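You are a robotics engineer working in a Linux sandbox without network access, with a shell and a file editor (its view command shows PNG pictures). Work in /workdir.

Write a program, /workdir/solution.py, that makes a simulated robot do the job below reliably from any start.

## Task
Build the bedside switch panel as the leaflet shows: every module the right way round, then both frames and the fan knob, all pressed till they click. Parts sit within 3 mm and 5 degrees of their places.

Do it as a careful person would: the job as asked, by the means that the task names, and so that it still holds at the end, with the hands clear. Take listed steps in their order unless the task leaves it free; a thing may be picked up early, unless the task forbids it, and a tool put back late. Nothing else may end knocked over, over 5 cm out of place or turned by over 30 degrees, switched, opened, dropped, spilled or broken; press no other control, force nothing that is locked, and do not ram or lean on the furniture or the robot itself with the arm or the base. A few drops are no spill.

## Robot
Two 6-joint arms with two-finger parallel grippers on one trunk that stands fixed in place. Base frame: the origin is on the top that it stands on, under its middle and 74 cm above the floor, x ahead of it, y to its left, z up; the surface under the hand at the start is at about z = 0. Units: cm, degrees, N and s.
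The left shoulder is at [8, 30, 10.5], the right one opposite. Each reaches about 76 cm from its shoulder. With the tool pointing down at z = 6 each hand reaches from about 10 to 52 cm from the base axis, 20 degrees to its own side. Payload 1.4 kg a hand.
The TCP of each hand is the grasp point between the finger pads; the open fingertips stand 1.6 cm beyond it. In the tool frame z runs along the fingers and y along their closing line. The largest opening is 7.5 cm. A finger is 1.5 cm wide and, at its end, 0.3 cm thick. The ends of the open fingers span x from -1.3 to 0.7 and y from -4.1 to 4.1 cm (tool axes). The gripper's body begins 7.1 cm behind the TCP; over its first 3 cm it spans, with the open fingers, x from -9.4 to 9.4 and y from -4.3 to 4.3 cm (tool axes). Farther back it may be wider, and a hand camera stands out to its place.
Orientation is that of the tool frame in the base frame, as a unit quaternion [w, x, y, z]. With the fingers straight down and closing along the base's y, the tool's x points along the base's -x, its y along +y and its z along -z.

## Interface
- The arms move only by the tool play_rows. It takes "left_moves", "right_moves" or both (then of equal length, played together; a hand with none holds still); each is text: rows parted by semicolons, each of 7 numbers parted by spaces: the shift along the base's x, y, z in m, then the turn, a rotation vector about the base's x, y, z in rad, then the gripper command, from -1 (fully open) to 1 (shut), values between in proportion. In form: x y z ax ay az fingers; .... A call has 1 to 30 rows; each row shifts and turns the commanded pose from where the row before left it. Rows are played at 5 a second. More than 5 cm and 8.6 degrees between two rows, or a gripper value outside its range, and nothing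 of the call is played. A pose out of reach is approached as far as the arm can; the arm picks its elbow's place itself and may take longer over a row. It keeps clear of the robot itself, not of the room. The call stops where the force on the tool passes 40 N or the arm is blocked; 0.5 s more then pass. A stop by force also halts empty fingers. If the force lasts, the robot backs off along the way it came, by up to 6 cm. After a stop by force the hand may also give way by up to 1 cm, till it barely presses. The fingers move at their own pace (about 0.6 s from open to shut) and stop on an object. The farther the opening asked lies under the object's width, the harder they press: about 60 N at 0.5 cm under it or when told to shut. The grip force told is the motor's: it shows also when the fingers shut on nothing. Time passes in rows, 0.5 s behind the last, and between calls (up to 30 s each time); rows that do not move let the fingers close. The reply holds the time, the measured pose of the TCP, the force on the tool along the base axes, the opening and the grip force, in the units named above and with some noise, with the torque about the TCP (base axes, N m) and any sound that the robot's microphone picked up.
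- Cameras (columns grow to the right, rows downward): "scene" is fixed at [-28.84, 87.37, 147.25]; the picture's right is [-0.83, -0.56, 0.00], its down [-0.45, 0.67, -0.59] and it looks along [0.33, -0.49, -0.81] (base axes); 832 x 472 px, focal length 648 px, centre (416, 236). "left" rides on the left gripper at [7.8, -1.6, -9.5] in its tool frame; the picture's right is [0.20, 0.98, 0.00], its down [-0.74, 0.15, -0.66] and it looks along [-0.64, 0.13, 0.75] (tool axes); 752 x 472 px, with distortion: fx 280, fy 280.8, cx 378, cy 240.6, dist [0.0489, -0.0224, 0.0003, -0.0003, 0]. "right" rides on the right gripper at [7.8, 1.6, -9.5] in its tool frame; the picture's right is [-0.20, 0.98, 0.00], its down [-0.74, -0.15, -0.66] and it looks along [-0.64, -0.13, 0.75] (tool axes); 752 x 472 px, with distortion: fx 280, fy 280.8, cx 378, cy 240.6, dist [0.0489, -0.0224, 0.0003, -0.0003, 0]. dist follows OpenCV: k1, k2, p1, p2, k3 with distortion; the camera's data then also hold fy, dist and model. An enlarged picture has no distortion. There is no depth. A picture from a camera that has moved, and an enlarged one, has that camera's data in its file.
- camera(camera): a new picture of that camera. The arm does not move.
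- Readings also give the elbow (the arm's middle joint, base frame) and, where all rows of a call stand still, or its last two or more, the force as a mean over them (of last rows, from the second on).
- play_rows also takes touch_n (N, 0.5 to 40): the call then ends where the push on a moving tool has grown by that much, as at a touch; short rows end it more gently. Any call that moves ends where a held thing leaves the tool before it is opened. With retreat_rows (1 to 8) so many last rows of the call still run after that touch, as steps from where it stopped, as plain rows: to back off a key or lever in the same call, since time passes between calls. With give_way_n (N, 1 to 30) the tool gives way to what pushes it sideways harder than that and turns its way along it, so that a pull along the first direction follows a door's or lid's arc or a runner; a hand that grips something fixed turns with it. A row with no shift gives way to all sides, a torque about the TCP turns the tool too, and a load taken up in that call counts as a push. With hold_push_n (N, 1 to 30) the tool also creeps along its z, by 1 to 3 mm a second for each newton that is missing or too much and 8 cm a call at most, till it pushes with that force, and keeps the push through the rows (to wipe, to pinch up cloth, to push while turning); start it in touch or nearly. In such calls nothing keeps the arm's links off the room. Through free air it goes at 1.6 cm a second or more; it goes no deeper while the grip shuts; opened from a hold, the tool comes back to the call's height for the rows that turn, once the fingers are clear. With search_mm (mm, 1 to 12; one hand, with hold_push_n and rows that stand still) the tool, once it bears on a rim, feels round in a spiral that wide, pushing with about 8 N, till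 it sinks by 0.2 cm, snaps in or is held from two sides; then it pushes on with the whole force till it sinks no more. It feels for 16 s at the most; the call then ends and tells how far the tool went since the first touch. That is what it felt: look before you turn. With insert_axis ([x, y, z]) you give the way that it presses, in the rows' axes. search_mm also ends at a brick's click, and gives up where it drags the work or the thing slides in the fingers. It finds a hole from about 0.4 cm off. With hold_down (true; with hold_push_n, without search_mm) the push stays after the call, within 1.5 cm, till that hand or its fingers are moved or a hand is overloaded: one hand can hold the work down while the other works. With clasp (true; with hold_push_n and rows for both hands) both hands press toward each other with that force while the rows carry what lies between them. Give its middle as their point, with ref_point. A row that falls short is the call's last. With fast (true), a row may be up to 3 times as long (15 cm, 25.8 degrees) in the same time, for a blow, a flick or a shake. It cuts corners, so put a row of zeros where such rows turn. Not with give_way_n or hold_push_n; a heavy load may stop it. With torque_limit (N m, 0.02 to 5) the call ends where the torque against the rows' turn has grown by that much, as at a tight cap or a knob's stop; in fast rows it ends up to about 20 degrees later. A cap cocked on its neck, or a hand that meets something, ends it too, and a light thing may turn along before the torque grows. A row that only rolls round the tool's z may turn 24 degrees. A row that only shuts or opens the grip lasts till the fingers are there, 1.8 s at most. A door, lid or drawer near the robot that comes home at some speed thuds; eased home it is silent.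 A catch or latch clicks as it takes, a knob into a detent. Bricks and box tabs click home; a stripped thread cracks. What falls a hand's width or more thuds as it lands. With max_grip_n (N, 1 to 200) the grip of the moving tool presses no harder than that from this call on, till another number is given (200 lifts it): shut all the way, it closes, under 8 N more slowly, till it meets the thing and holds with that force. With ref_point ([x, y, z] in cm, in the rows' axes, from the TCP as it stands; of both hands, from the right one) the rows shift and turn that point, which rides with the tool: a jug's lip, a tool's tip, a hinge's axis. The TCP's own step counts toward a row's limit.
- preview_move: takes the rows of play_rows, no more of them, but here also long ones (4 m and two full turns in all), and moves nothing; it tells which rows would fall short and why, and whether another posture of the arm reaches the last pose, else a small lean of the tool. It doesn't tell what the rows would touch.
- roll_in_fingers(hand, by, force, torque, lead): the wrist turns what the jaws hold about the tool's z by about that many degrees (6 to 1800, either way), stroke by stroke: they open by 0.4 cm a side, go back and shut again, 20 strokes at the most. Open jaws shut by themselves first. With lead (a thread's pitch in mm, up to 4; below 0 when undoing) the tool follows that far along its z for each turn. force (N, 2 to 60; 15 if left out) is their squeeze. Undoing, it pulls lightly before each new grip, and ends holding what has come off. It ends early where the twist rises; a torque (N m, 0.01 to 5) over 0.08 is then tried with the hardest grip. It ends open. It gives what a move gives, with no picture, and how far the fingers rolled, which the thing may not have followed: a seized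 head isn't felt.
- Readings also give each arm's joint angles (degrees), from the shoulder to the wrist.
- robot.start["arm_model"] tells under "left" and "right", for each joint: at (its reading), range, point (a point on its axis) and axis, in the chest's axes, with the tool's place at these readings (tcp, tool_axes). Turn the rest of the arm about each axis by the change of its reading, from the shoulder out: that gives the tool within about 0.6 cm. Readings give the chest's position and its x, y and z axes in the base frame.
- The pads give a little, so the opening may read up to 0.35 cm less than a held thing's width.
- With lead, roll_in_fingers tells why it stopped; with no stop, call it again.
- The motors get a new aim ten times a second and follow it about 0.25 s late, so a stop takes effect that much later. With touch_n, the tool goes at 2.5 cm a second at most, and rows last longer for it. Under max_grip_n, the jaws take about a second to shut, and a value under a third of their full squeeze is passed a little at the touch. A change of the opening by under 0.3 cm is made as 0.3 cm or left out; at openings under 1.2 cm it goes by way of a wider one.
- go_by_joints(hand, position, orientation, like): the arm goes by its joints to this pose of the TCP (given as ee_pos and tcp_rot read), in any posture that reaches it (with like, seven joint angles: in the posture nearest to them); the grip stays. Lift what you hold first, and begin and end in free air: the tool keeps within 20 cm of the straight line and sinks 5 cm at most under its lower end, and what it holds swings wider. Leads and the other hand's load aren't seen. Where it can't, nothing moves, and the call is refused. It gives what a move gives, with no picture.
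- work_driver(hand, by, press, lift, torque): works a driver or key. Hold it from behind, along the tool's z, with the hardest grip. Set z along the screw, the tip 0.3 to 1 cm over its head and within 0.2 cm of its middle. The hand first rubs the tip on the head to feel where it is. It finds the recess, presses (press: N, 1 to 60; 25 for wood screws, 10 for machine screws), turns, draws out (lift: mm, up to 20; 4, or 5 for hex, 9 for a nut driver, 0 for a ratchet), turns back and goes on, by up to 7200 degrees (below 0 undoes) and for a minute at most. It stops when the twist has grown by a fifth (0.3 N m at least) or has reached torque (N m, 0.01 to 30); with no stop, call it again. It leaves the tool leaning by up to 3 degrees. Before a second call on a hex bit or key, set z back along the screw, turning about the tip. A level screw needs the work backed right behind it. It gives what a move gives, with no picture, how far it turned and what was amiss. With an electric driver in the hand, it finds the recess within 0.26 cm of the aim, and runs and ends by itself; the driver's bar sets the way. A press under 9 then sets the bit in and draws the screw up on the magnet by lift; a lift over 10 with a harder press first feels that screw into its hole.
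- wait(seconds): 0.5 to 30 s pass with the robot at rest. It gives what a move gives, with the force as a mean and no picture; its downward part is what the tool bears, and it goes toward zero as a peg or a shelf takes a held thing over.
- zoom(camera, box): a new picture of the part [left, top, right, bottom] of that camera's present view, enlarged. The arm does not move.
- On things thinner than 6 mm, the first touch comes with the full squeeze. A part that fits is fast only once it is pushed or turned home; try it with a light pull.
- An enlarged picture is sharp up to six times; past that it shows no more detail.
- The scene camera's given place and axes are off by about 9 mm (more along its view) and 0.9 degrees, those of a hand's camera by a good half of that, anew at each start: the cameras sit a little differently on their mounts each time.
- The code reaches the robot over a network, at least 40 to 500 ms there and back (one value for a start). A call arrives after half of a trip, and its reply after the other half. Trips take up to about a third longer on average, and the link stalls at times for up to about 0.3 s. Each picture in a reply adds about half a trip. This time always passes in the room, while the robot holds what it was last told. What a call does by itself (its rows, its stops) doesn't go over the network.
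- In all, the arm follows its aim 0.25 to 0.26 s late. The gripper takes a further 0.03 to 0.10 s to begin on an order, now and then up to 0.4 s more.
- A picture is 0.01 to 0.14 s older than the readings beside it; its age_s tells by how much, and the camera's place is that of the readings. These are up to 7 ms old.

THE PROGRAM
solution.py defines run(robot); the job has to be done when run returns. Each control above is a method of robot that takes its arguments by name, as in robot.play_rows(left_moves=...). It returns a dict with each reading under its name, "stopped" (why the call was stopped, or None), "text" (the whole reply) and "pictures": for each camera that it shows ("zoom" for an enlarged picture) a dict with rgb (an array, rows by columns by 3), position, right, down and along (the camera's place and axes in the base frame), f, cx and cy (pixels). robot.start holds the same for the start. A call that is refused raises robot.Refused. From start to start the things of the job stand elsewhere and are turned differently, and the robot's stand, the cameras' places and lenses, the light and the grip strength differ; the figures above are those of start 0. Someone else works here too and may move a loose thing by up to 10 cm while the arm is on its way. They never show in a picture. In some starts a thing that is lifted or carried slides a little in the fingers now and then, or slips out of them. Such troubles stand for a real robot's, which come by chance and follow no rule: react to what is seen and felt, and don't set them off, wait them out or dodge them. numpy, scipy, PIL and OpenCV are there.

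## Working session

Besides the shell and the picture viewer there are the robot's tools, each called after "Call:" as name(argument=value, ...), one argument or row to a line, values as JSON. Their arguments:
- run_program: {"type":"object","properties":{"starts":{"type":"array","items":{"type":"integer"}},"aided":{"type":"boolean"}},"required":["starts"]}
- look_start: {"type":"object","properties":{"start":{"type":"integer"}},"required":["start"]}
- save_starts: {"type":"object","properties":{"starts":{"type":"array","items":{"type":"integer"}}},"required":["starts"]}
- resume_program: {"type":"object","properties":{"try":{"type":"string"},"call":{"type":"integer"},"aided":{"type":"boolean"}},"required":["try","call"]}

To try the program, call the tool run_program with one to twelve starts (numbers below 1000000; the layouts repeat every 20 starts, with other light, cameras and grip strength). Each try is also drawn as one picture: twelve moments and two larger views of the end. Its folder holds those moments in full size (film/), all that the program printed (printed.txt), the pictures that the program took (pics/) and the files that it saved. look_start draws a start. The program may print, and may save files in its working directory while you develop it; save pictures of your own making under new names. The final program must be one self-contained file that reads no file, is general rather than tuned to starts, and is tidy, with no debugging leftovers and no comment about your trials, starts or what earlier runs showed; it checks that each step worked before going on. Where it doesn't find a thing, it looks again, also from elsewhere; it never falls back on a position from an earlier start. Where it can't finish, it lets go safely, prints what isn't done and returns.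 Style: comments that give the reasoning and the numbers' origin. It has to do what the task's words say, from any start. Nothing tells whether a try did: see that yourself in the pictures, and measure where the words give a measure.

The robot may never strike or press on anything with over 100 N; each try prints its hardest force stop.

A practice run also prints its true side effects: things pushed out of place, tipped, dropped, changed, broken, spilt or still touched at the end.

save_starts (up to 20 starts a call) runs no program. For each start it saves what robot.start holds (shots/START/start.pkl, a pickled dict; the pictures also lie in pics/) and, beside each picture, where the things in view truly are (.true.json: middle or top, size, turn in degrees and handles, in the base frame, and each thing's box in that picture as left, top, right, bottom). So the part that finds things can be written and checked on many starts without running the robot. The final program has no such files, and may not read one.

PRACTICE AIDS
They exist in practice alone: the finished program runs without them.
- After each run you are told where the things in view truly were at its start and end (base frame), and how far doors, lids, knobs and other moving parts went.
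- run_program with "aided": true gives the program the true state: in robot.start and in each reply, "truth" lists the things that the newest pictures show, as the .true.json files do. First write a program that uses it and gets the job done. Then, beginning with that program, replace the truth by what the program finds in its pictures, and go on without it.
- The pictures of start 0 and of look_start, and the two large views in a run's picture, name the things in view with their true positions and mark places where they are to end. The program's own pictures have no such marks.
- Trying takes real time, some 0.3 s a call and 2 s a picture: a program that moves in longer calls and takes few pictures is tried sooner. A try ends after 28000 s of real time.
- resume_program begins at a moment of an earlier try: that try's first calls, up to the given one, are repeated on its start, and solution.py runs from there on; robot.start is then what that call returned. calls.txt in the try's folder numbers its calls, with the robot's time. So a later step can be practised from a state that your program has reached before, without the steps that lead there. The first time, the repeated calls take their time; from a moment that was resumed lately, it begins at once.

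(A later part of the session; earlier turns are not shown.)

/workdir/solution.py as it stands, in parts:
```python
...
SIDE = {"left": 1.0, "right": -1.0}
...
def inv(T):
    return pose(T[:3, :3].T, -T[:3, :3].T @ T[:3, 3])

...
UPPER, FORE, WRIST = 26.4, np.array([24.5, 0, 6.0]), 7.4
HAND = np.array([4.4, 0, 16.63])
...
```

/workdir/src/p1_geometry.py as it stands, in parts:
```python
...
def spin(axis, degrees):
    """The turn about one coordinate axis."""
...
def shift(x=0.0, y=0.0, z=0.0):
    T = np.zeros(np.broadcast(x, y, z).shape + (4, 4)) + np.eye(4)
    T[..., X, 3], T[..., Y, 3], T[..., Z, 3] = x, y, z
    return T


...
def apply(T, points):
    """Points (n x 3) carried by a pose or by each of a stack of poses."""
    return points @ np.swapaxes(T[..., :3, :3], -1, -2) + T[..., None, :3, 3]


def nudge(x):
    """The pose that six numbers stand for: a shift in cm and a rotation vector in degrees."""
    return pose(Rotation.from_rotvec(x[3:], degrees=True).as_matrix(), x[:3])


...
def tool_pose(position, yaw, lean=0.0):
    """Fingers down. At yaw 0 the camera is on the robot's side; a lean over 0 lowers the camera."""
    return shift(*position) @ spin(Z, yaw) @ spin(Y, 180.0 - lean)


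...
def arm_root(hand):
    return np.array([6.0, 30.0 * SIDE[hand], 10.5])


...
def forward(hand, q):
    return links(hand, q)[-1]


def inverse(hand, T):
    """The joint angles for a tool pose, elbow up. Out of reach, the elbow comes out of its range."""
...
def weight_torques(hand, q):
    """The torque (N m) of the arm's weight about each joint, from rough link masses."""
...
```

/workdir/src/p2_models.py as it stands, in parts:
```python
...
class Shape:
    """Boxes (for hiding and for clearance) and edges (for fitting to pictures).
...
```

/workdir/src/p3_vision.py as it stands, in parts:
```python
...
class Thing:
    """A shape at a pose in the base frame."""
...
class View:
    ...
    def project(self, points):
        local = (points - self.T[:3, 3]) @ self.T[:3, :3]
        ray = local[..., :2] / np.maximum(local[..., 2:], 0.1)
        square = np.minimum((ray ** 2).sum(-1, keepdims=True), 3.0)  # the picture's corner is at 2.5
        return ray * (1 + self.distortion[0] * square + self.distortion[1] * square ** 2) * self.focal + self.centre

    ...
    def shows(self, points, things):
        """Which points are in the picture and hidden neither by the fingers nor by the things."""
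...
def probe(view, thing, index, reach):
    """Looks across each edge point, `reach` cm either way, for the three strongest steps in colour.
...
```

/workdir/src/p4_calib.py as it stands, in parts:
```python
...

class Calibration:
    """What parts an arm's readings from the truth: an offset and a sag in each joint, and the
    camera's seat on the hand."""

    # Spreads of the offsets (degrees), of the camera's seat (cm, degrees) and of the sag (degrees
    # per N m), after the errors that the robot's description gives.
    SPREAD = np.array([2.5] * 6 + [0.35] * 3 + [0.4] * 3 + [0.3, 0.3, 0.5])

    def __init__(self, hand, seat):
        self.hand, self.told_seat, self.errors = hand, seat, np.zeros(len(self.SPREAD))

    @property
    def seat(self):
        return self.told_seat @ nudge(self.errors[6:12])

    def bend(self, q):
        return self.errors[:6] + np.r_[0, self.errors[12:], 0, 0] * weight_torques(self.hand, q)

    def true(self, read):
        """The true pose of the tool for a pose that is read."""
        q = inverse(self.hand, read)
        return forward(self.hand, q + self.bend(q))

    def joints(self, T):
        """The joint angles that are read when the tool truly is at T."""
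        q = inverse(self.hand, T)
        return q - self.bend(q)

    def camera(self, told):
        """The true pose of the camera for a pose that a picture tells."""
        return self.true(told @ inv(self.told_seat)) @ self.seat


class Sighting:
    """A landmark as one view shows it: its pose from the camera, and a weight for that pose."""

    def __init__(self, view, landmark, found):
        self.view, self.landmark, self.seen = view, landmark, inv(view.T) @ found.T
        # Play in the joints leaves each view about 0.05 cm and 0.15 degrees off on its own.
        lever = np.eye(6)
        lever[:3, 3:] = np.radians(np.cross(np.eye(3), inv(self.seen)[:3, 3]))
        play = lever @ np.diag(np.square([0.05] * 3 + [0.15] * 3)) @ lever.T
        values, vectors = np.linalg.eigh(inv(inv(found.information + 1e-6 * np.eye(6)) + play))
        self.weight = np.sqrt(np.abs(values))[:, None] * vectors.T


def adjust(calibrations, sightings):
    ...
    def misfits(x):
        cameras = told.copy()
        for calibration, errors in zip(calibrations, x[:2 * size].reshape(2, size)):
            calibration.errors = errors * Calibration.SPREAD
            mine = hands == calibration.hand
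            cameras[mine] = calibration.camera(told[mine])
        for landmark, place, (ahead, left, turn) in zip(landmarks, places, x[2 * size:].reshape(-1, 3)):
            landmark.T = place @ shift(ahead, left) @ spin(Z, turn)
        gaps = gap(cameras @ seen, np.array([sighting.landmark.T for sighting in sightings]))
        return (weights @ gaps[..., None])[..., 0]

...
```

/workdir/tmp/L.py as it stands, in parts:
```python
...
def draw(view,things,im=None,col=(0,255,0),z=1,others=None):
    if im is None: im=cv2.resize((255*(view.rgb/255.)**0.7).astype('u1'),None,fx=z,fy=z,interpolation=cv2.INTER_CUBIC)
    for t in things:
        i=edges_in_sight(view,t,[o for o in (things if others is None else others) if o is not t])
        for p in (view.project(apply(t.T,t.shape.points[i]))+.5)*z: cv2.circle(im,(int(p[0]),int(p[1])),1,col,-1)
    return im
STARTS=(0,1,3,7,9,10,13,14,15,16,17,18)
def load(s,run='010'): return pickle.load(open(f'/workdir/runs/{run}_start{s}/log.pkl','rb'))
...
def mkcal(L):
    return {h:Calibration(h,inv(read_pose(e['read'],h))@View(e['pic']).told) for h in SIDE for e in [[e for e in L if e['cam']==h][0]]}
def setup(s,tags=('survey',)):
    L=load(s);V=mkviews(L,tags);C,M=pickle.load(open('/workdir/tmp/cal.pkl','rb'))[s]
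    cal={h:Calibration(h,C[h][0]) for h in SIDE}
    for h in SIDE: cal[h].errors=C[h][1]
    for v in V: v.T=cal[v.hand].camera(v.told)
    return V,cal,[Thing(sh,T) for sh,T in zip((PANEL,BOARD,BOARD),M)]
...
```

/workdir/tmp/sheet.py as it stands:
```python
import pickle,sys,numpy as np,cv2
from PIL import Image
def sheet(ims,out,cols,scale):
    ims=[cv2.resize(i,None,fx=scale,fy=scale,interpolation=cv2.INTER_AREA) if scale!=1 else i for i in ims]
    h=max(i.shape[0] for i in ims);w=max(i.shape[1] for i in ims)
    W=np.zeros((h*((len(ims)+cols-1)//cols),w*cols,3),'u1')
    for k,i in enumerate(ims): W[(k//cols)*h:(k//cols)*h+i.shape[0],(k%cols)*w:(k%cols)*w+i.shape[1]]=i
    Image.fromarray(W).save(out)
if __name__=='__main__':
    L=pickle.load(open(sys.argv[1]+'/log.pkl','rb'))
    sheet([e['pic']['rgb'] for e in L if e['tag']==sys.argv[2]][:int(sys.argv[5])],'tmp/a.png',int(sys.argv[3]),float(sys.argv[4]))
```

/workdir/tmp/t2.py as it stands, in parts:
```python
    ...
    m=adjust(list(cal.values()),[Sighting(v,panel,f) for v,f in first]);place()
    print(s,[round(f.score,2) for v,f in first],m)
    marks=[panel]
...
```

```bash
cd /workdir; export OMP_NUM_THREADS=1; cat > tmp/t8.py <<'E'
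exec(open('/workdir/tmp/L.py').read())
D=pickle.load(open('/workdir/tmp/arm.pkl','rb'))
G=dict(off=[2.5]*6,seat=[.35]*3+[.4]*3,sag=[.01,.3,.3,.5,.5,.01],hyst=[.2]*6,base=[1,1,1,.5,.5,.5],upper=[.5]*6,fore=[.5]*6,wrist=[.3]*6,tcp=[.01]*6)
N=6*len(G)
def lin(d):
    s,h,q,seat,T,seen,W,c=d
    tq=weight_torques(h,q);dq=np.diff(np.r_[[[0,25,-14,79,0,0]],q],axis=0)
    def cam(x):
        p=dict(zip(G,x.reshape(-1,6)))
        Q=q+p['off']+p['sag']*tq+p['hyst']*np.tanh(dq)
        T=shift(*arm_root(h))@nudge(p['base'])@spin(Z,Q[:,0])@shift(SHOULDER)@spin(Y,Q[:,1])@shift(z=UPPER_ARM)@nudge(p['upper'])@spin(Y,Q[:,2])@shift(FOREARM[0],0,FOREARM[1])@nudge(p['fore'])@spin(Y,Q[:,3])@shift(WRIST)@nudge(p['wrist'])@spin(Z,Q[:,4])@spin(X,Q[:,5])@spin(Y,90.)@shift(*HAND)
        return T@seat@nudge(p['seat'])
    def res(x): return (W@gap(cam(x)@seen,c)[...,None]).ravel()
    sp=np.concatenate(list(G.values()))
    x=least_squares(lambda y:np.r_[res(y),y/sp],np.zeros(N),ftol=1e-3).x
    r=res(x);J=np.stack([(res(x+1e-4*e)-r)/1e-4 for e in np.eye(N)],1)
    return J,J@x-r,x,gap(cam(x),T)
Ls=[lin(d) for d in D]
mu=np.zeros(N);var=np.concatenate(list(G.values()))**2;v0=var.copy();nz=1.
for it in range(400):
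    xs=[];cs=[];e=0
    Ks=[inv((J*var)@J.T+nz*np.eye(len(J))) for J,b,*_ in Ls]
    mu=np.linalg.solve(sum(J.T@K@J for (J,*_),K in zip(Ls,Ks))+np.diag(4/v0),sum(J.T@K@b for (J,b,*_),K in zip(Ls,Ks)))
    for J,b,*_ in Ls:
        C=inv(J.T@J/nz+np.diag(1/var));x=C@(J.T@b/nz+mu/var);xs.append(x);cs.append(np.diag(C));e+=((J@x-b)**2).mean()+np.trace(J@C@J.T)/len(b)
    var=((np.array(xs)-mu)**2+cs).mean(0);nz=e/len(Ls)
for k,n in enumerate(G): print(n,'mean',mu[6*k:6*k+6],'sd',np.sqrt(var[6*k:6*k+6]))
print('noise',nz**.5)
for d,x,l in zip(D,xs,Ls): print(d[0],d[1][0],x[:6],x[6:9],x[24:27],x[[30,32,36,38]],'%.2f'%np.std(l[0]@x-l[1]))
E
python3 tmp/t8.py
```

```text
off mean [-0.01 -0.23  0.13  0.15  0.31 -0.22] sd [0.32 0.04 0.33 2.4  1.19 2.68]
seat mean [ 0.03  0.11  0.11  0.1   0.01 -0.  ] sd [0.38 0.31 0.48 0.23 0.06 0.32]
sag mean [0.   0.04 0.01 0.12 0.04 0.  ] sd [0.01 0.   0.05 0.21 0.3  0.01]
hyst mean [-0.12 -0.03 -0.09 -0.08 -0.06 -0.05] sd [0.01 0.   0.01 0.01 0.01 0.01]
base mean [ 0.03 -0.01 -0.15 -0.05 -0.42  0.  ] sd [1.11 0.24 0.07 0.08 0.17 0.69]
upper mean [-0.06 -0.02  0.1  -0.03  0.01 -0.06] sd [0.15 0.06 0.01 0.03 0.29 0.45]
fore mean [ 0.02 -0.02 -0.   -0.02  0.01 -0.03] sd [0.02 0.06 0.05 0.08 0.49 0.31]
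wrist mean [ 0.02 -0.01  0.02  0.01  0.01  0.  ] sd [0.05 0.06 0.02 0.16 0.1  0.3 ]
tcp mean [0. 0. 0. 0. 0. 0.] sd [0.01 0.01 0.01 0.01 0.01 0.01]
noise 1.7903004890095358
0 l [ 0.13 -0.22  0.2   0.99 -0.15 -2.12] [ 0.24 -0.39 -0.05] [ 0.19  0.05 -0.17] [ 0.03  0.1   0.02 -0.01] 1.44
0 r [-0.03 -0.23 -0.04 -1.09  0.32 -2.87] [-0.05  0.68  0.24] [-0.79  0.28 -0.13] [-0.02  0.1   0.02  0.01] 1.30
1 l [ 0.11 -0.23 -0.05 -3.02 -0.15  0.57] [-0.15  0.42 -0.11] [-1.48 -0.19 -0.13] [-0.11  0.1   0.02  0.  ] 1.46
1 r [-0.17 -0.22  0.31  3.08  2.74 -0.84] [-0.1   0.02  0.87] [ 1.26 -0.06 -0.16] [ 0.04  0.1   0.02 -0.01] 1.69
3 l [ 0.03 -0.23  0.11 -0.05 -0.65  0.4 ] [-0.08  0.26  0.08] [-0.22 -0.14 -0.14] [ 0.02  0.1   0.02 -0.  ] 0.77
3 r [ 0.06 -0.23  0.03  0.01 -1.39 -3.18] [0.78 0.47 0.09] [-0.2   0.37 -0.13] [0.01 0.1  0.02 0.  ] 0.80
7 l [ 0.03 -0.22  0.26  0.45 -1.06 -0.51] [-0.11 -0.01  0.64] [ 0.14  0.29 -0.16] [-0.01  0.1   0.02 -0.01] 1.12
7 r [ 0.03 -0.23  0.14 -1.71 -1.17  3.35] [-0.5   0.45  0.84] [-0.94 -0.   -0.15] [ 0.02  0.1   0.02 -0.  ] 1.22
9 l [-0.13 -0.23 -0.01  0.25  1.86  2.33] [ 0.02  0.41 -0.3 ] [ 0.16 -0.21 -0.13] [0.04 0.1  0.02 0.  ] 0.99
9 r [-0.19 -0.24  0.26  1.02  1.09 -3.97] [-0.08 -0.29  0.17] [ 0.68  0.4  -0.16] [-0.36  0.1   0.02 -0.01] 2.08
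10 l [-0.05 -0.23  0.1   2.62  1.18  2.25] [-0.01  0.16 -0.16] [ 1.25 -0.25 -0.14] [-0.19  0.1   0.02 -0.  ] 1.27
10 r [-0.05 -0.23  0.11 -1.59  0.64 -0.11] [-0.1   0.27  0.25] [-0.8   0.   -0.14] [-0.02  0.1   0.02 -0.  ] 1.14
13 l [-0.17 -0.22  0.28 -2.73  0.49 -2.79] [0.47 0.29 1.44] [-1.1   0.11 -0.16] [ 0.08  0.1   0.02 -0.01] 1.18
13 r [ 0.23 -0.23 -0.04 -3.89 -1.01  2.66] [0.04 0.47 0.17] [-1.73 -0.38 -0.14] [0.03 0.1  0.02 0.  ] 1.43
14 l [ 0.12 -0.23  0.27  3.95 -0.01 -0.9 ] [ 0.43 -0.05  0.58] [ 1.97 -0.14 -0.17] [-0.13  0.1   0.02 -0.01] 1.92
14 r [-0.1  -0.23  0.1   0.26  2.03 -2.49] [-0.23 -0.08 -0.5 ] [-0.03  0.03 -0.14] [ 0.01  0.1   0.02 -0.  ] 1.65
15 l [-0.12 -0.23  0.19 -0.11  2.28 -1.92] [-0.22 -0.01  0.13] [-0.05 -0.   -0.15] [-0.09  0.1   0.02 -0.01] 0.71
15 r [ 0.02 -0.22  0.1  -1.21 -0.67  1.22] [ 0.67  0.08 -0.06] [-0.73  0.14 -0.14] [ 0.04  0.1   0.02 -0.  ] 0.65
16 l [ 0.11 -0.23  0.38  7.21 -1.36 -0.18] [-0.3   0.09  0.13] [ 3.44  0.04 -0.15] [-0.16  0.1   0.02 -0.01] 1.96
16 r [-0.03 -0.23  0.02 -0.11  0.73  2.61] [ 0.95 -0.05 -0.48] [-0.06 -0.2  -0.14] [-0.13  0.1   0.02  0.  ] 1.86
17 l [ 0.21 -0.24  0.09 -0.38  0.54 -4.67] [-0.37 -0.44 -0.36] [-0.07  0.23 -0.15] [-0.31  0.1   0.02 -0.01] 2.24
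17 r [-0.08 -0.23  0.04 -0.51  0.26  6.84] [-0.43  0.11 -0.39] [-0.52 -0.44 -0.13] [0.01 0.1  0.02 0.  ] 1.79
18 l [-0.23 -0.23  0.26 -0.63  0.28 -0.18] [-0.22  0.09 -0.09] [ 0.07  0.04 -0.14] [-0.18  0.1   0.02 -0.  ] 2.34
18 r [-0.01 -0.23  0.1   1.4   0.97 -1.87] [0.14 0.02 0.26] [ 0.54 -0.1  -0.15] [-0.08  0.1   0.02 -0.  ] 1.58
```

```bash
cd /workdir; export OMP_NUM_THREADS=1; sed -i 's/upper=\[.5\]\*6,fore=\[.5\]\*6,wrist=\[.3\]\*6/upper=[.001]*6,fore=[.001]*6,wrist=[.001]*6/; s/base=\[1,1,1,.5,.5,.5\]/base=[1,1,1,.001,.001,.001]/' tmp/t8.py; sed -i '$d' tmp/t8.py; cat >> tmp/t8.py <<'E'
xs=np.array(xs)
for d,x,l in zip(D,xs,Ls):
    q0=np.array([0,25.5,-14,79.3,0,0]);p=forward(d[1],q0)[:3,3]-forward(d[1],q0+x[:6])[:3,3]
    r=(l[0]@x-l[1]).reshape(-1,6)
    print(d[0],d[1][0],x[:6],x[6:9],x[24:27],p,np.sqrt((r**2).mean(1)).round(1))
A=np.c_[xs[:,3:6],np.ones(len(xs))];print(np.linalg.lstsq(A,xs[:,[0,1,2,24,25,26]],rcond=None)[0])
E
python3 tmp/t8.py | grep -v "^upper\|^fore\|^wrist\|^tcp"
```

```text
off mean [-0.1  -0.64  0.41 -0.14  0.22 -0.22] sd [0.59 0.25 0.34 2.56 1.25 2.68]
seat mean [0.02 0.17 0.07 0.12 0.02 0.  ] sd [0.38 0.36 0.47 0.23 0.06 0.28]
sag mean [0.   0.06 0.02 0.21 0.   0.  ] sd [0.01 0.   0.05 0.23 0.3  0.01]
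hyst mean [-0.11  0.02 -0.08 -0.08 -0.12 -0.05] sd [0.01 0.   0.01 0.01 0.01 0.01]
base mean [-0.04 -0.01 -0.   -0.   -0.   -0.  ] sd [1.11 0.24 0.11 0.   0.   0.  ]
noise 1.9167078544500296
0 l [ 0.37 -0.51  0.44  0.7  -0.07 -2.13] [ 0.22 -0.32 -0.09] [ 0.13 -0.01 -0.05] [ 0.48 -0.03 -0.18] [1.6 2.9 0.9 1.7 0.6 1.1 1.2]
0 r [-0.15 -0.61  0.26 -1.68 -0.05 -2.83] [-0.06  0.82  0.15] [-0.87  0.31  0.04] [-0.59  0.32 -0.12] [0.9 0.8 1.1 2.4 1.6 1.1 1.3]
1 l [ 0.4  -0.79  0.26 -3.48 -0.08  0.49] [-0.15  0.48 -0.14] [-1.5  -0.21  0.03] [-1.35 -0.26 -0.12] [0.8 0.9 1.6 1.3 1.1 0.9 2.8]
1 r [-1.02 -0.35  0.61  2.83  2.54 -0.63] [-0.13  0.1   0.82] [ 1.2  -0.06 -0.04] [ 1.42 -0.11 -0.26] [1.6 0.9 1.1 3.  1.7 1.1 2.5]
3 l [ 0.24 -0.55  0.37 -0.54 -0.51  0.26] [-0.07  0.37 -0.01] [-0.3  -0.15  0.01] [-0.07 -0.02 -0.13] [0.9 0.6 1.3 0.9 0.8 0.8 1.2]
3 r [ 0.27 -0.53  0.31 -0.57 -1.83 -3.27] [ 0.77  0.61 -0.  ] [-0.3   0.38  0.04] [-0.11  0.62 -0.16] [1.  0.7 1.  1.4 0.7 0.8 1. ]
7 l [ 0.21 -0.55  0.53  0.14 -0.99 -0.57] [-0.1   0.05  0.59] [ 0.07  0.28 -0.02] [ 0.28  0.21 -0.13] [1.1 0.6 0.7 1.5 0.5 0.8 2.4]
7 r [ 0.07 -0.49  0.42 -2.31 -1.61  3.46] [-0.51  0.58  0.75] [-1.04  0.01 -0.01] [-0.8   0.16  0.05] [1.  0.8 1.4 2.5 0.6 1.3 0.4]
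9 l [-0.65 -0.58  0.24 -0.38  2.2   2.23] [ 0.    0.57 -0.42] [ 0.03 -0.25  0.04] [-0.06 -0.43 -0.23] [1.3 0.8 1.7 1.4 1.  0.7 1.8]
9 r [-0.94 -1.05  0.56  1.22  0.81 -3.96] [-0.08 -0.38  0.23] [ 0.56  0.38 -0.04] [ 0.75  0.61 -0.48] [1.4 2.8 1.4 4.2 1.3 1.1 1.4]
10 l [-0.43 -0.88  0.39  2.57  1.34  2.33] [-0.03  0.17 -0.16] [ 1.15 -0.29 -0.  ] [ 1.24 -0.32 -0.58] [0.8 1.  1.1 1.3 1.7 1.8 0.6]
10 r [-0.32 -0.56  0.4  -2.1   0.38 -0.17] [-0.11  0.38  0.2 ] [-0.88 -0.01  0.01] [-0.71  0.09 -0.01] [1.2 1.3 1.1 1.8 0.7 0.5 1.5]
13 l [-0.55 -0.4   0.53 -3.38  0.72 -2.94] [0.47 0.42 1.32] [-1.21  0.09 -0.03] [-1.21  0.35  0.21] [1.4 2.2 2.6 1.3 0.9 1.5 0.7]
13 r [ 1.   -0.58  0.23 -4.69 -1.47  2.86] [0.04 0.62 0.04] [-1.87 -0.35  0.01] [-1.88 -0.42  0.05] [2.6 2.6 2.1 1.  0.9 0.4 0.9]
14 l [ 0.3  -0.72  0.56  4.01  0.12 -0.94] [ 0.4  -0.04  0.57] [ 1.87 -0.21 -0.05] [ 1.9  -0.13 -0.58] [1.4 3.3 1.4 3.5 1.3 1.1 1.1]
14 r [-0.71 -0.51  0.36 -0.2   1.75 -2.38] [-0.25  0.02 -0.56] [-0.11  0.03  0.02] [ 0.06  0.09 -0.14] [2.2 0.5 1.6 2.4 1.6 1.  2.2]
15 l [-0.73 -0.68  0.47 -0.38  2.57 -1.97] [-0.24  0.03  0.08] [-0.16 -0.07 -0.01] [ 0.03 -0.16 -0.19] [0.6 0.9 0.6 1.2 0.9 0.7 0.4]
15 r [ 0.08 -0.47  0.35 -1.82 -1.11  1.3 ] [ 0.66  0.21 -0.15] [-0.84  0.17  0.02] [-0.62  0.17 -0.  ] [0.9 0.8 1.  1.2 0.8 1.  0.7]
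16 l [ 0.87 -0.62  0.7   7.46 -1.37 -0.31] [-0.27  0.07  0.18] [ 3.41  0.08 -0.01] [ 3.36 -0.04 -0.92] [1.6 2.9 1.5 2.8 1.2 2.3 1.5]
16 r [-0.09 -0.76  0.31 -0.38  0.46  2.63] [ 0.94 -0.   -0.49] [-0.13 -0.17  0.02] [-0.03 -0.28 -0.28] [0.8 0.6 0.9 3.1 2.  1.  2.8]
17 l [ 0.57 -1.12  0.36 -0.25  0.58 -4.6 ] [-0.39 -0.52 -0.29] [-0.12  0.17 -0.02] [ 0.04 -0.15 -0.47] [1.  2.6 2.6 2.6 1.5 0.5 3.9]
17 r [-0.46 -0.51  0.31 -0.99 -0.06  6.99] [-0.44  0.22 -0.44] [-0.56 -0.42  0.04] [-0.32 -0.24 -0.1 ] [1.  1.6 2.3 2.4 1.  1.2 2.4]
18 l [-0.63 -0.84  0.49 -0.86  0.56 -0.29] [-0.2  0.1 -0.1] [-0.15  0.11  0.02] [-0.15  0.23 -0.22] [1.7 5.4 2.7 2.6 1.7 1.8 1.4]
18 r [-0.12 -0.64  0.4   1.14  0.72 -1.85] [0.13 0.08 0.24] [ 0.45 -0.08 -0.  ] [ 0.64  0.   -0.31] [1.8 0.3 1.4 2.3 0.6 0.5 2.7]
[[ 0.02 -0.01  0.03  0.44 -0.   -0.  ]
 [-0.35 -0.01 -0.    0.01 -0.06 -0.  ]
 [-0.01  0.02 -0.01  0.   -0.06  0.  ]
 [-0.02 -0.63  0.41  0.02 -0.01  0.  ]]
```

```bash
cd /workdir; export OMP_NUM_THREADS=1
python3 - <<'E'
s=open('src/p4_calib.py').read()
a=s.index('class Calibration:');b=s.index('class Sighting:')
s=s[:a]+'''class Calibration:
    """What parts an arm's readings from the truth: an offset and a sag in each joint, the place of
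    the arm's root, and the camera's seat on the hand."""

    # Spreads of the offsets (degrees), the seat (cm, degrees), the root (cm) and the sag (degrees per
    # N m). The robot's description has the hand up to 6 degrees off but only some millimetres, so
    # the large offsets are in the wrist.
    SPREAD = np.array([0.7, 0.6, 0.6, 3.0, 1.5, 3.0] + [0.4] * 3 + [0.3] * 3 + [0.3, 0.3, 0.5] + [0.1, 0.1, 0.3])

    def __init__(self, hand, start, seat):
        self.hand, self.start, self.told_seat = hand, start, seat
        self.set_errors(np.zeros(len(self.SPREAD)))

    def set_errors(self, errors):
        self.errors, self.seat = errors, self.told_seat @ nudge(errors[6:12])
        # The root is counted from where it would leave the hand's first position true.
        q = inverse(self.hand, self.start)
        self.root = shift(*(self.start - forward(self.hand, q + self.bend(q)))[:3, 3] + errors[12:15])

    def bend(self, q):
        return self.errors[:6] + np.r_[0, self.errors[15:], 0, 0] * weight_torques(self.hand, q)

    def true(self, read):
        """The true pose of the tool for a pose that is read."""
        q = inverse(self.hand, read)
        return self.root @ forward(self.hand, q + self.bend(q))

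    def joints(self, T):
        """The joint angles that are read when the tool truly is at T."""
        q = inverse(self.hand, inv(self.root) @ T)
        return q - self.bend(q)

    def camera(self, told):
        """The true pose of the camera for a pose that a picture tells."""
        return self.true(told @ inv(self.told_seat)) @ self.seat


'''+s[b:]
s=s.replace("calibration.errors = errors * Calibration.SPREAD","calibration.set_errors(errors * Calibration.SPREAD)")
open('src/p4_calib.py','w').write(s)
s=open('tmp/L.py').read()
s=s.replace("Calibration(h,inv(read","Calibration(h,tool_pose((39.8,29.7*SIDE[h],11.5),0),inv(read").replace("Calibration(h,C[h][0])","Calibration(h,tool_pose((39.8,29.7*SIDE[h],11.5),0),C[h][0])").replace("cal[h].errors=C[h][1]","cal[h].set_errors(C[h][1])")
open('tmp/L.py','w').write(s)
E
sed -i 's/round(f.score,2) for/float(round(f.score,2)) for/' tmp/t2.py; python3 tmp/t2.py
```

```text
0 [0.88, 0.77] [0.06 0.09]
   board 0.42 435 [36.37 28.82  0.73] 90.0
   board 0.35 555 [ 38.67 -20.83   0.77] 89.2
   22 [2.2 7.8 8.8 8.9] 3.6s
   [-0.17 -0.87 -0.18  1.86 -0.12 -2.81  0.34 -0.33 -0.01 -0.21 -0.02 -0.12 -0.01 -0.09 -0.2   0.11 -0.03  0.  ]
   [ 0.12 -0.16 -0.14 -1.67 -0.32 -2.75 -0.11  0.42  0.36  0.3  -0.14 -0.12  0.01  0.09  0.15  0.07 -0.02  0.  ]
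    switch panel [0.17 0.19] -0.05    parts board [0.09 0.21] -0.3    parts board [3.78 0.01] -0.25
1 [0.89, 0.92] [0.09 0.31]
   board 0.44 463 [34.79 23.21  0.86] 88.8
   board 0.40 488 [ 35.41 -23.93   0.7 ] 89.3
   28 [2.1 4.9 6.5 8.6] 3.7s
   [ 0.39 -0.21 -0.15 -3.35 -0.11  0.52 -0.1   0.2  -0.04 -0.07  0.31  0.28 -0.06 -0.07  0.09  0.03 -0.02  0.04]
   [-0.72 -0.53 -0.29  3.88  2.71 -0.56 -0.11  0.3   0.59  0.18 -0.25 -0.2   0.06  0.07 -0.58  0.13 -0.04  0.14]
    switch panel [ 0.11 -0.05] 0.0    parts board [0.02 0.01] -0.2    parts board [ 0.21 -0.14] 0.6
3 [0.84, 0.91] [0.09 0.22]
   board 0.41 606 [36.11 18.5   0.69] 90.1
   board 0.38 421 [ 34.99 -30.49   0.85] 90.4
   27 [ 2.8  4.7  5.8 10.2] 3.7s
   [-0.04 -0.15  0.19 -0.63 -0.78  0.14 -0.15  0.13  0.19 -0.12  0.17  0.17  0.06  0.01  0.06  0.07  0.03 -0.04]
   [ 0.4  -0.45 -0.37  0.24 -1.92 -2.87  0.72  0.3   0.09  0.39  0.06 -0.1  -0.06 -0.01  0.1   0.08 -0.05  0.09]
    switch panel [-0.    0.09] -0.6    parts board [0.12 0.19] -0.2    parts board [-0.03  0.07] -0.05
7 [0.86, 0.91] [0.15 0.17]
   board 0.39 547 [34.97 18.72  0.7 ] 90.0
   board 0.54 426 [ 35.1  -33.01   0.75] 93.4
   28 [1.8 3.8 4.  7. ] 3.7s
   [-0.19 -0.64  0.31  0.58 -1.08 -0.86 -0.05 -0.01  0.6  -0.16  0.04  0.02  0.02 -0.05 -0.17  0.07  0.05 -0.14]
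   [ 0.29 -0.37 -0.35 -1.22 -1.58  3.78 -0.57  0.66  0.63 -0.09 -0.07  0.09 -0.02  0.05 -0.62  0.09 -0.05  0.08]
    switch panel [0.1  0.07] 0.05    parts board [0.02 0.06] -0.4    parts board [-0.03 -0.06] -0.55
9 [0.92, 0.93] [0.27 0.1 ]
   board 0.44 420 [35.14 33.71  0.74] 91.5
   board 0.37 592 [ 34.72 -16.08   0.7 ] 85.5
   26 [2.9 4.2 5.1 6.5] 3.6s
   [-0.38 -0.89 -0.19  0.49  1.97  2.28 -0.    0.26 -0.18 -0.05  0.38  0.37 -0.08  0.1   0.33  0.1  -0.03  0.03]
   [-0.09 -0.43  0.03  1.26  0.81 -3.58 -0.16 -0.22 -0.    0.26 -0.05 -0.08  0.08 -0.1  -0.26  0.06  0.01  0.  ]
    switch panel [-0.19  0.01] 0.25    parts board [-0.38  0.16] -0.35    parts board [0.07 0.  ] 0.6
10 [0.78, 0.59] [  2.72 189.87]
   board 0.21 525 [34.41 12.81  0.72] 90.4
   board 0.32 422 [ 35.32 -33.21   0.85] 90.0
   13 [2.4 3.7 4.6 6.9] 4.5s
   [-0.17  0.14  0.18  1.9   1.48  1.63  0.11  0.01 -0.08 -0.13 -0.04 -0.04 -0.02 -0.07  0.36  0.06  0.03 -0.01]
   [ 0.03  0.82  0.24 -1.42  0.47 -0.76  0.46  0.16  0.21 -0.27 -0.39 -0.41  0.03  0.07 -0.16 -0.08  0.04  0.1 ]
    switch panel [ 0.51 -0.38] 1.25    parts board [-0.73  0.14] 1.0    parts board [-0.04  0.24] 1.45
13 [0.79, 0.88] [0.26 0.28]
   board 0.34 476 [26.3  18.23  0.78] 89.3
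   board 0.46 383 [ 24.96 -30.79   0.72] 90.0
   23 [1.7 3.4 3.5 4.1] 3.4s
   [ 0.2  -0.63 -0.29 -1.96  0.94 -1.41  0.4   0.49  1.36 -0.11 -0.06 -0.15  0.04 -0.03 -0.63  0.1  -0.04 -0.04]
   [ 0.01 -0.53 -0.49 -3.38 -1.45  2.5   0.06  0.4   0.28  0.03 -0.15 -0.1  -0.04  0.03  0.08  0.04 -0.07  0.11]
    switch panel [0.29 0.08] -0.85    parts board [0.66 0.15] -0.55    parts board [-0.06 -0.04] -0.7
14 [0.86, 0.85] [0.09 0.08]
   board 0.39 449 [34.77 28.64  0.73] 89.7
   board 0.35 495 [ 34.28 -21.09   0.81] 87.2
   30 [ 2.8  6.8 10.7 12.4] 3.6s
   [-0.37 -0.66 -0.38  5.26 -0.03 -1.73  0.36  0.3   0.18  0.04  0.48  0.3  -0.07 -0.25 -0.42  0.11 -0.05  0.11]
   [ 0.   -0.52 -0.44  0.82  1.73 -2.12 -0.22 -0.17 -0.57 -0.06 -0.27 -0.21  0.07  0.25 -0.19  0.13 -0.06  0.12]
    switch panel [-0.15  0.13] 0.55    parts board [-0.3   0.16] -0.15    parts board [-0.07  0.03] 0.65
15 [0.86, 0.93] [0.19 0.19]
   board 0.38 574 [30.09 13.7   0.72] 89.8
   board 0.49 415 [ 30.7  -35.98   0.83] 91.1
   25 [2.  3.1 3.3 3.6] 3.4s
   [-0.79 -0.59 -0.06  0.24  2.47 -1.87 -0.24 -0.01  0.04  0.4   0.27  0.24 -0.06 -0.07 -0.14  0.07 -0.01  0.  ]
   [ 0.45 -0.54 -0.4  -0.64 -1.06  1.45  0.61  0.1  -0.08  0.12 -0.08 -0.15  0.06  0.07 -0.25  0.09 -0.06  0.07]
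    switch panel [ 0.11 -0.14] -0.3    parts board [ 0.01 -0.02] -0.1    parts board [ 0.07 -0.19] 0.2
16 [0.82, 0.84] [0.27 0.13]
   board 0.39 420 [35.03 28.38  0.73] 89.8
   board 0.40 522 [ 35.36 -23.44   0.79] 82.2
   26 [2.3 5.  5.3 5.5] 3.8s
   [ 0.5  -0.17  0.29  7.46 -1.21 -0.62 -0.26  0.21 -0.08  0.29 -0.02  0.01  0.11  0.01  0.21  0.05  0.04  0.07]
   [ 0.11 -0.78 -0.15 -0.06  0.25  3.04  0.89 -0.21 -0.34  0.29  0.04 -0.07 -0.11 -0.01  0.2   0.1  -0.02  0.  ]
    switch panel [ 0.03 -0.13] -0.25    parts board [ 0.02 -0.07] -0.25    parts board [-0.15 -0.17] 0.55
17 [0.92, 0.9] [0.21 0.19]
   board 0.39 515 [35.6  25.59  0.8 ] 96.8
   board 0.43 519 [ 35.07 -25.24   0.71] 87.5
   26 [2.6 7.5 8.6 9.4] 3.9s
   [-0.09 -0.81 -0.45  0.66  0.98 -5.24 -0.2  -0.33 -0.44 -0.04 -0.28 -0.27  0.02  0.06 -0.17  0.08 -0.06  0.05]
   [ 0.18 -0.16 -0.4  -0.28 -0.12  7.36 -0.59 -0.1  -0.27 -0.24 -0.19  0.01 -0.02 -0.06  0.06  0.09 -0.06  0.08]
    switch panel [ 0.09 -0.08] 0.2    parts board [0.13 0.05] -0.55    parts board [-0.05 -0.18] -0.1
18 [0.88, 0.87] [0.08 0.04]
   board 0.46 441 [35.43 30.05  0.77] 95.1
   board 0.37 526 [ 35.39 -21.53   0.72] 86.6
   29 [2.3 6.8 7.7 8.1] 3.8s
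   [-0.09 -1.04 -0.2   0.02  0.53  0.01 -0.28 -0.05 -0.1   0.07  0.16  0.19 -0.01 -0.03 -0.08  0.13 -0.03  0.02]
   [ 0.05 -0.52 -0.15  1.89  0.78 -1.95  0.12  0.15  0.21 -0.36 -0.03 -0.06  0.01  0.03 -0.11  0.08 -0.02  0.05]
    switch panel [0.11 0.11] 0.2    parts board [-0.01  0.13] 0.05    parts board [0.12 0.01] -0.1
```

```bash
cd /workdir; export OMP_NUM_THREADS=1; python3 - <<'E'
exec(open('/workdir/tmp/L.py').read())
SEC=[(1.55,-.6,.55,0,.3),(-1,-3,.65,.1,.7),(-5.3,-9.5,.65,.35,2.3)]
ims=[]
for s in (3,15):
    V,cal,M=setup(s,('fingers','survey'))
    for v in [V[1],V[2]] if s==3 else [V[9],V[10]]:
        w=v.read[v.hand+'_grip_width'];v.T=cal[v.hand].seat
        z=2 if v.tag=='fingers' else 1
        im=(255*(v.rgb/255.)**0.5).astype('u1')
        for sd in (1,-1):
            R=[np.array([(x0,sd*(w/2+y0),z),(x1,sd*(w/2+y0),z),(x1,sd*(w/2+y1),z),(x0,sd*(w/2+y1),z)]) for z,x0,x1,y0,y1 in SEC]
            for r in R: cv2.polylines(im,[v.project(r).round().astype(int)],True,(0,255,0))
            for k in range(4): cv2.polylines(im,[v.project(np.array([r[k] for r in R])).round().astype(int)],False,(255,0,0))
        ims.append(im)
sheet(ims,'tmp/a.png',2,1)
E
```

```text
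(no output)
```

View /workdir/tmp/a.png

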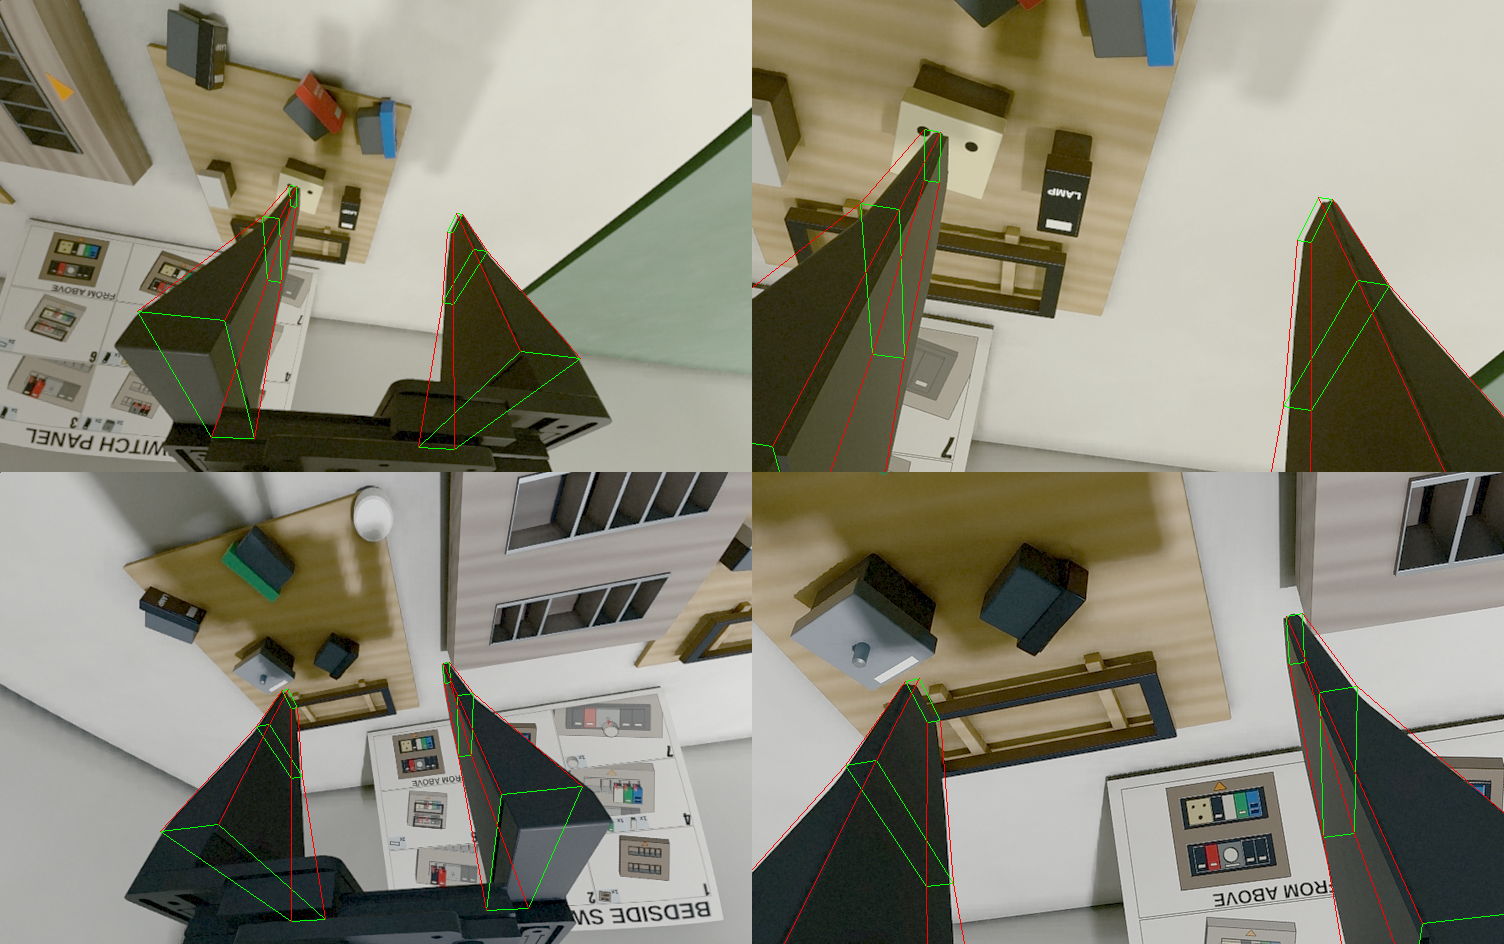

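```bash
cd /workdir; export OMP_NUM_THREADS=1; cat > tmp/t9.py <<'E'
exec(open('/workdir/tmp/L.py').read())
# outline: outer front edge up to the tip, over the tip, back along the inner rear edge (x, y beyond half opening, z)
P=np.array([(.65,2.3,-5.0),(.65,1.25,-2.5),(.65,.7,-1),(.6,.25,1.4),(.55,0.03,1.55),(-.55,0.02,1.5),(-3,.1,-1),(-6,.25,-3.6)],float)
def shape(P):
    E=[]
    for sd in (1,-1):
        Q=(P+[0,3.75,0])*[1,sd,1]
        E+=[[a,b,(1,0,-1),(1,0,-1)] for a,b in zip(Q,Q[1:])]
    return Shape([box(.1,.1,5,5.1)],E,.2)
A=[]
for s in STARTS:
    if s==10: continue
    V,cal,M=setup(s,('fingers','survey'))
    for h in SIDE:
        W=[v for v in V if v.hand==h]
        for v in W: v.T=cal[h].seat;v.clear[:]=1
        A.append((s,h,W))
Ts=[np.eye(4) for a in A]
for it in range(6):
    sh=shape(P);rows=[]
    for k,(s,h,W) in enumerate(A):
        f=fit(sh,Ts[k],W,[],(.4,.25,.15) if it==0 else (.15,.1),np.diag([.3,.3,.3,.01,.01,.01])**2);Ts[k]=f.T
        if it==5: print(s,h,f.T[:3,3],'%.2f'%f.score,np.sqrt(np.diag(inv(f.information[:3,:3]))).round(3))
        for v in W:
            t=Thing(sh,f.T);i=np.arange(len(sh.points));off,st,sl,sc=probe(v,t,i,.15)
            j=st.argmax(1);o=off[i,j];ok=(st[i,j]>.7)&v.shows(apply(t.T,sh.points),[])
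            p=sh.points*np.c_[np.ones(len(i)),np.sign(sh.points[:,1]),np.ones(len(i))]-[0,3.75,0]
            seg=np.array([np.linalg.norm(p-a,axis=1)+np.linalg.norm(p-b,axis=1)-np.linalg.norm(a-b) for a,b in zip(P,P[1:])]).argmin(0)
            u=np.linalg.norm(p-P[seg],axis=1)/np.linalg.norm(P[seg+1]-P[seg],axis=1)
            J=np.zeros((len(i),len(P),3));g=sl[:,:3]*np.c_[np.ones(len(i)),np.sign(sh.points[:,1]),np.ones(len(i))]
            J[i,seg]=g*(1-u)[:,None];J[i,seg+1]=g*u[:,None]
            rows.append((np.c_[J.reshape(len(i),-1),o]/sc[:,None])[ok])
    R=np.concatenate(rows);print('med',np.median(abs(R[:,-1])));R*=(1/(1+(R[:,-1:]/.03)**2))**.5
    d=np.linalg.solve(R[:,:-1].T@R[:,:-1]+np.diag([300,1,300]*3+[20,1,20]*3+[300,1,300]*2),R[:,:-1].T@R[:,-1]);P=P+d.reshape(-1,3)
    m=np.mean([T[:3,3] for T in Ts],0)*[1,0,1];P=P+m;Ts=[shift(*-m)@T for T in Ts]
print(P);print(np.std([T[:3,3] for T in Ts],0))
sheet([draw(A[k][2][2],[Thing(shape(P),Ts[k])])[80:] for k in (4,7)],'tmp/a.png',2,1)
E
python3 tmp/t9.py
```

```text
med 0.021625351654115443
med 0.011008697222481751
med 0.010254031048590271
med 0.00997073635245458
med 0.009278901415244812
0 left [ 0.01  0.12 -0.09] 0.93 [0.   0.   0.01]
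0 right [ 0.03 -0.05  0.33] 0.87 [0.   0.   0.01]
1 left [0.01 0.13 0.14] 0.90 [0.   0.   0.01]
1 right [-0.08 -0.01 -0.38] 0.90 [0.   0.   0.01]
3 left [-0.1   0.14  0.11] 0.89 [0.   0.   0.01]
3 right [0.02 0.03 0.14] 0.87 [0.   0.   0.01]
7 left [-0.15 -0.05 -0.12] 0.89 [0.   0.   0.01]
7 right [-0.07  0.01 -0.41] 0.93 [0.   0.   0.01]
9 left [0.27 0.   0.42] 0.89 [0.   0.   0.01]
9 right [-0.03  0.04 -0.18] 0.90 [0.   0.   0.01]
13 left [-0.01  0.14 -0.44] 0.90 [0. 0. 0.]
13 right [ 0.   -0.13  0.13] 0.92 [0.   0.   0.01]
14 left [ 0.09  0.02 -0.31] 0.92 [0.   0.   0.01]
14 right [0.02 0.13 0.06] 0.91 [0.   0.   0.01]
15 left [-0.15 -0.08 -0.16] 0.91 [0.   0.   0.01]
15 right [-0.   -0.05 -0.05] 0.92 [0.   0.   0.01]
16 left [ 0.04 -0.12  0.29] 0.85 [0.   0.   0.01]
16 right [0.04 0.08 0.27] 0.87 [0.   0.   0.01]
17 left [ 0.06 -0.1  -0.01] 0.89 [0.   0.   0.01]
17 right [0.03 0.03 0.07] 0.92 [0.   0.   0.01]
18 left [0.04 0.   0.01] 0.88 [0.   0.   0.01]
18 right [-0.04 -0.09 -0.04] 0.86 [0.   0.   0.01]
med 0.008896663116353327
[[ 0.59  2.35 -5.06]
 [ 0.59  1.31 -2.56]
 [ 0.58  0.73 -1.08]
 [ 0.58  0.3   1.45]
 [ 0.57  0.01  1.53]
 [-0.61 -0.03  1.44]
 [-2.97  0.08 -1.1 ]
 [-5.98  0.38 -3.7 ]]
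[0.09 0.09 0.23]
```

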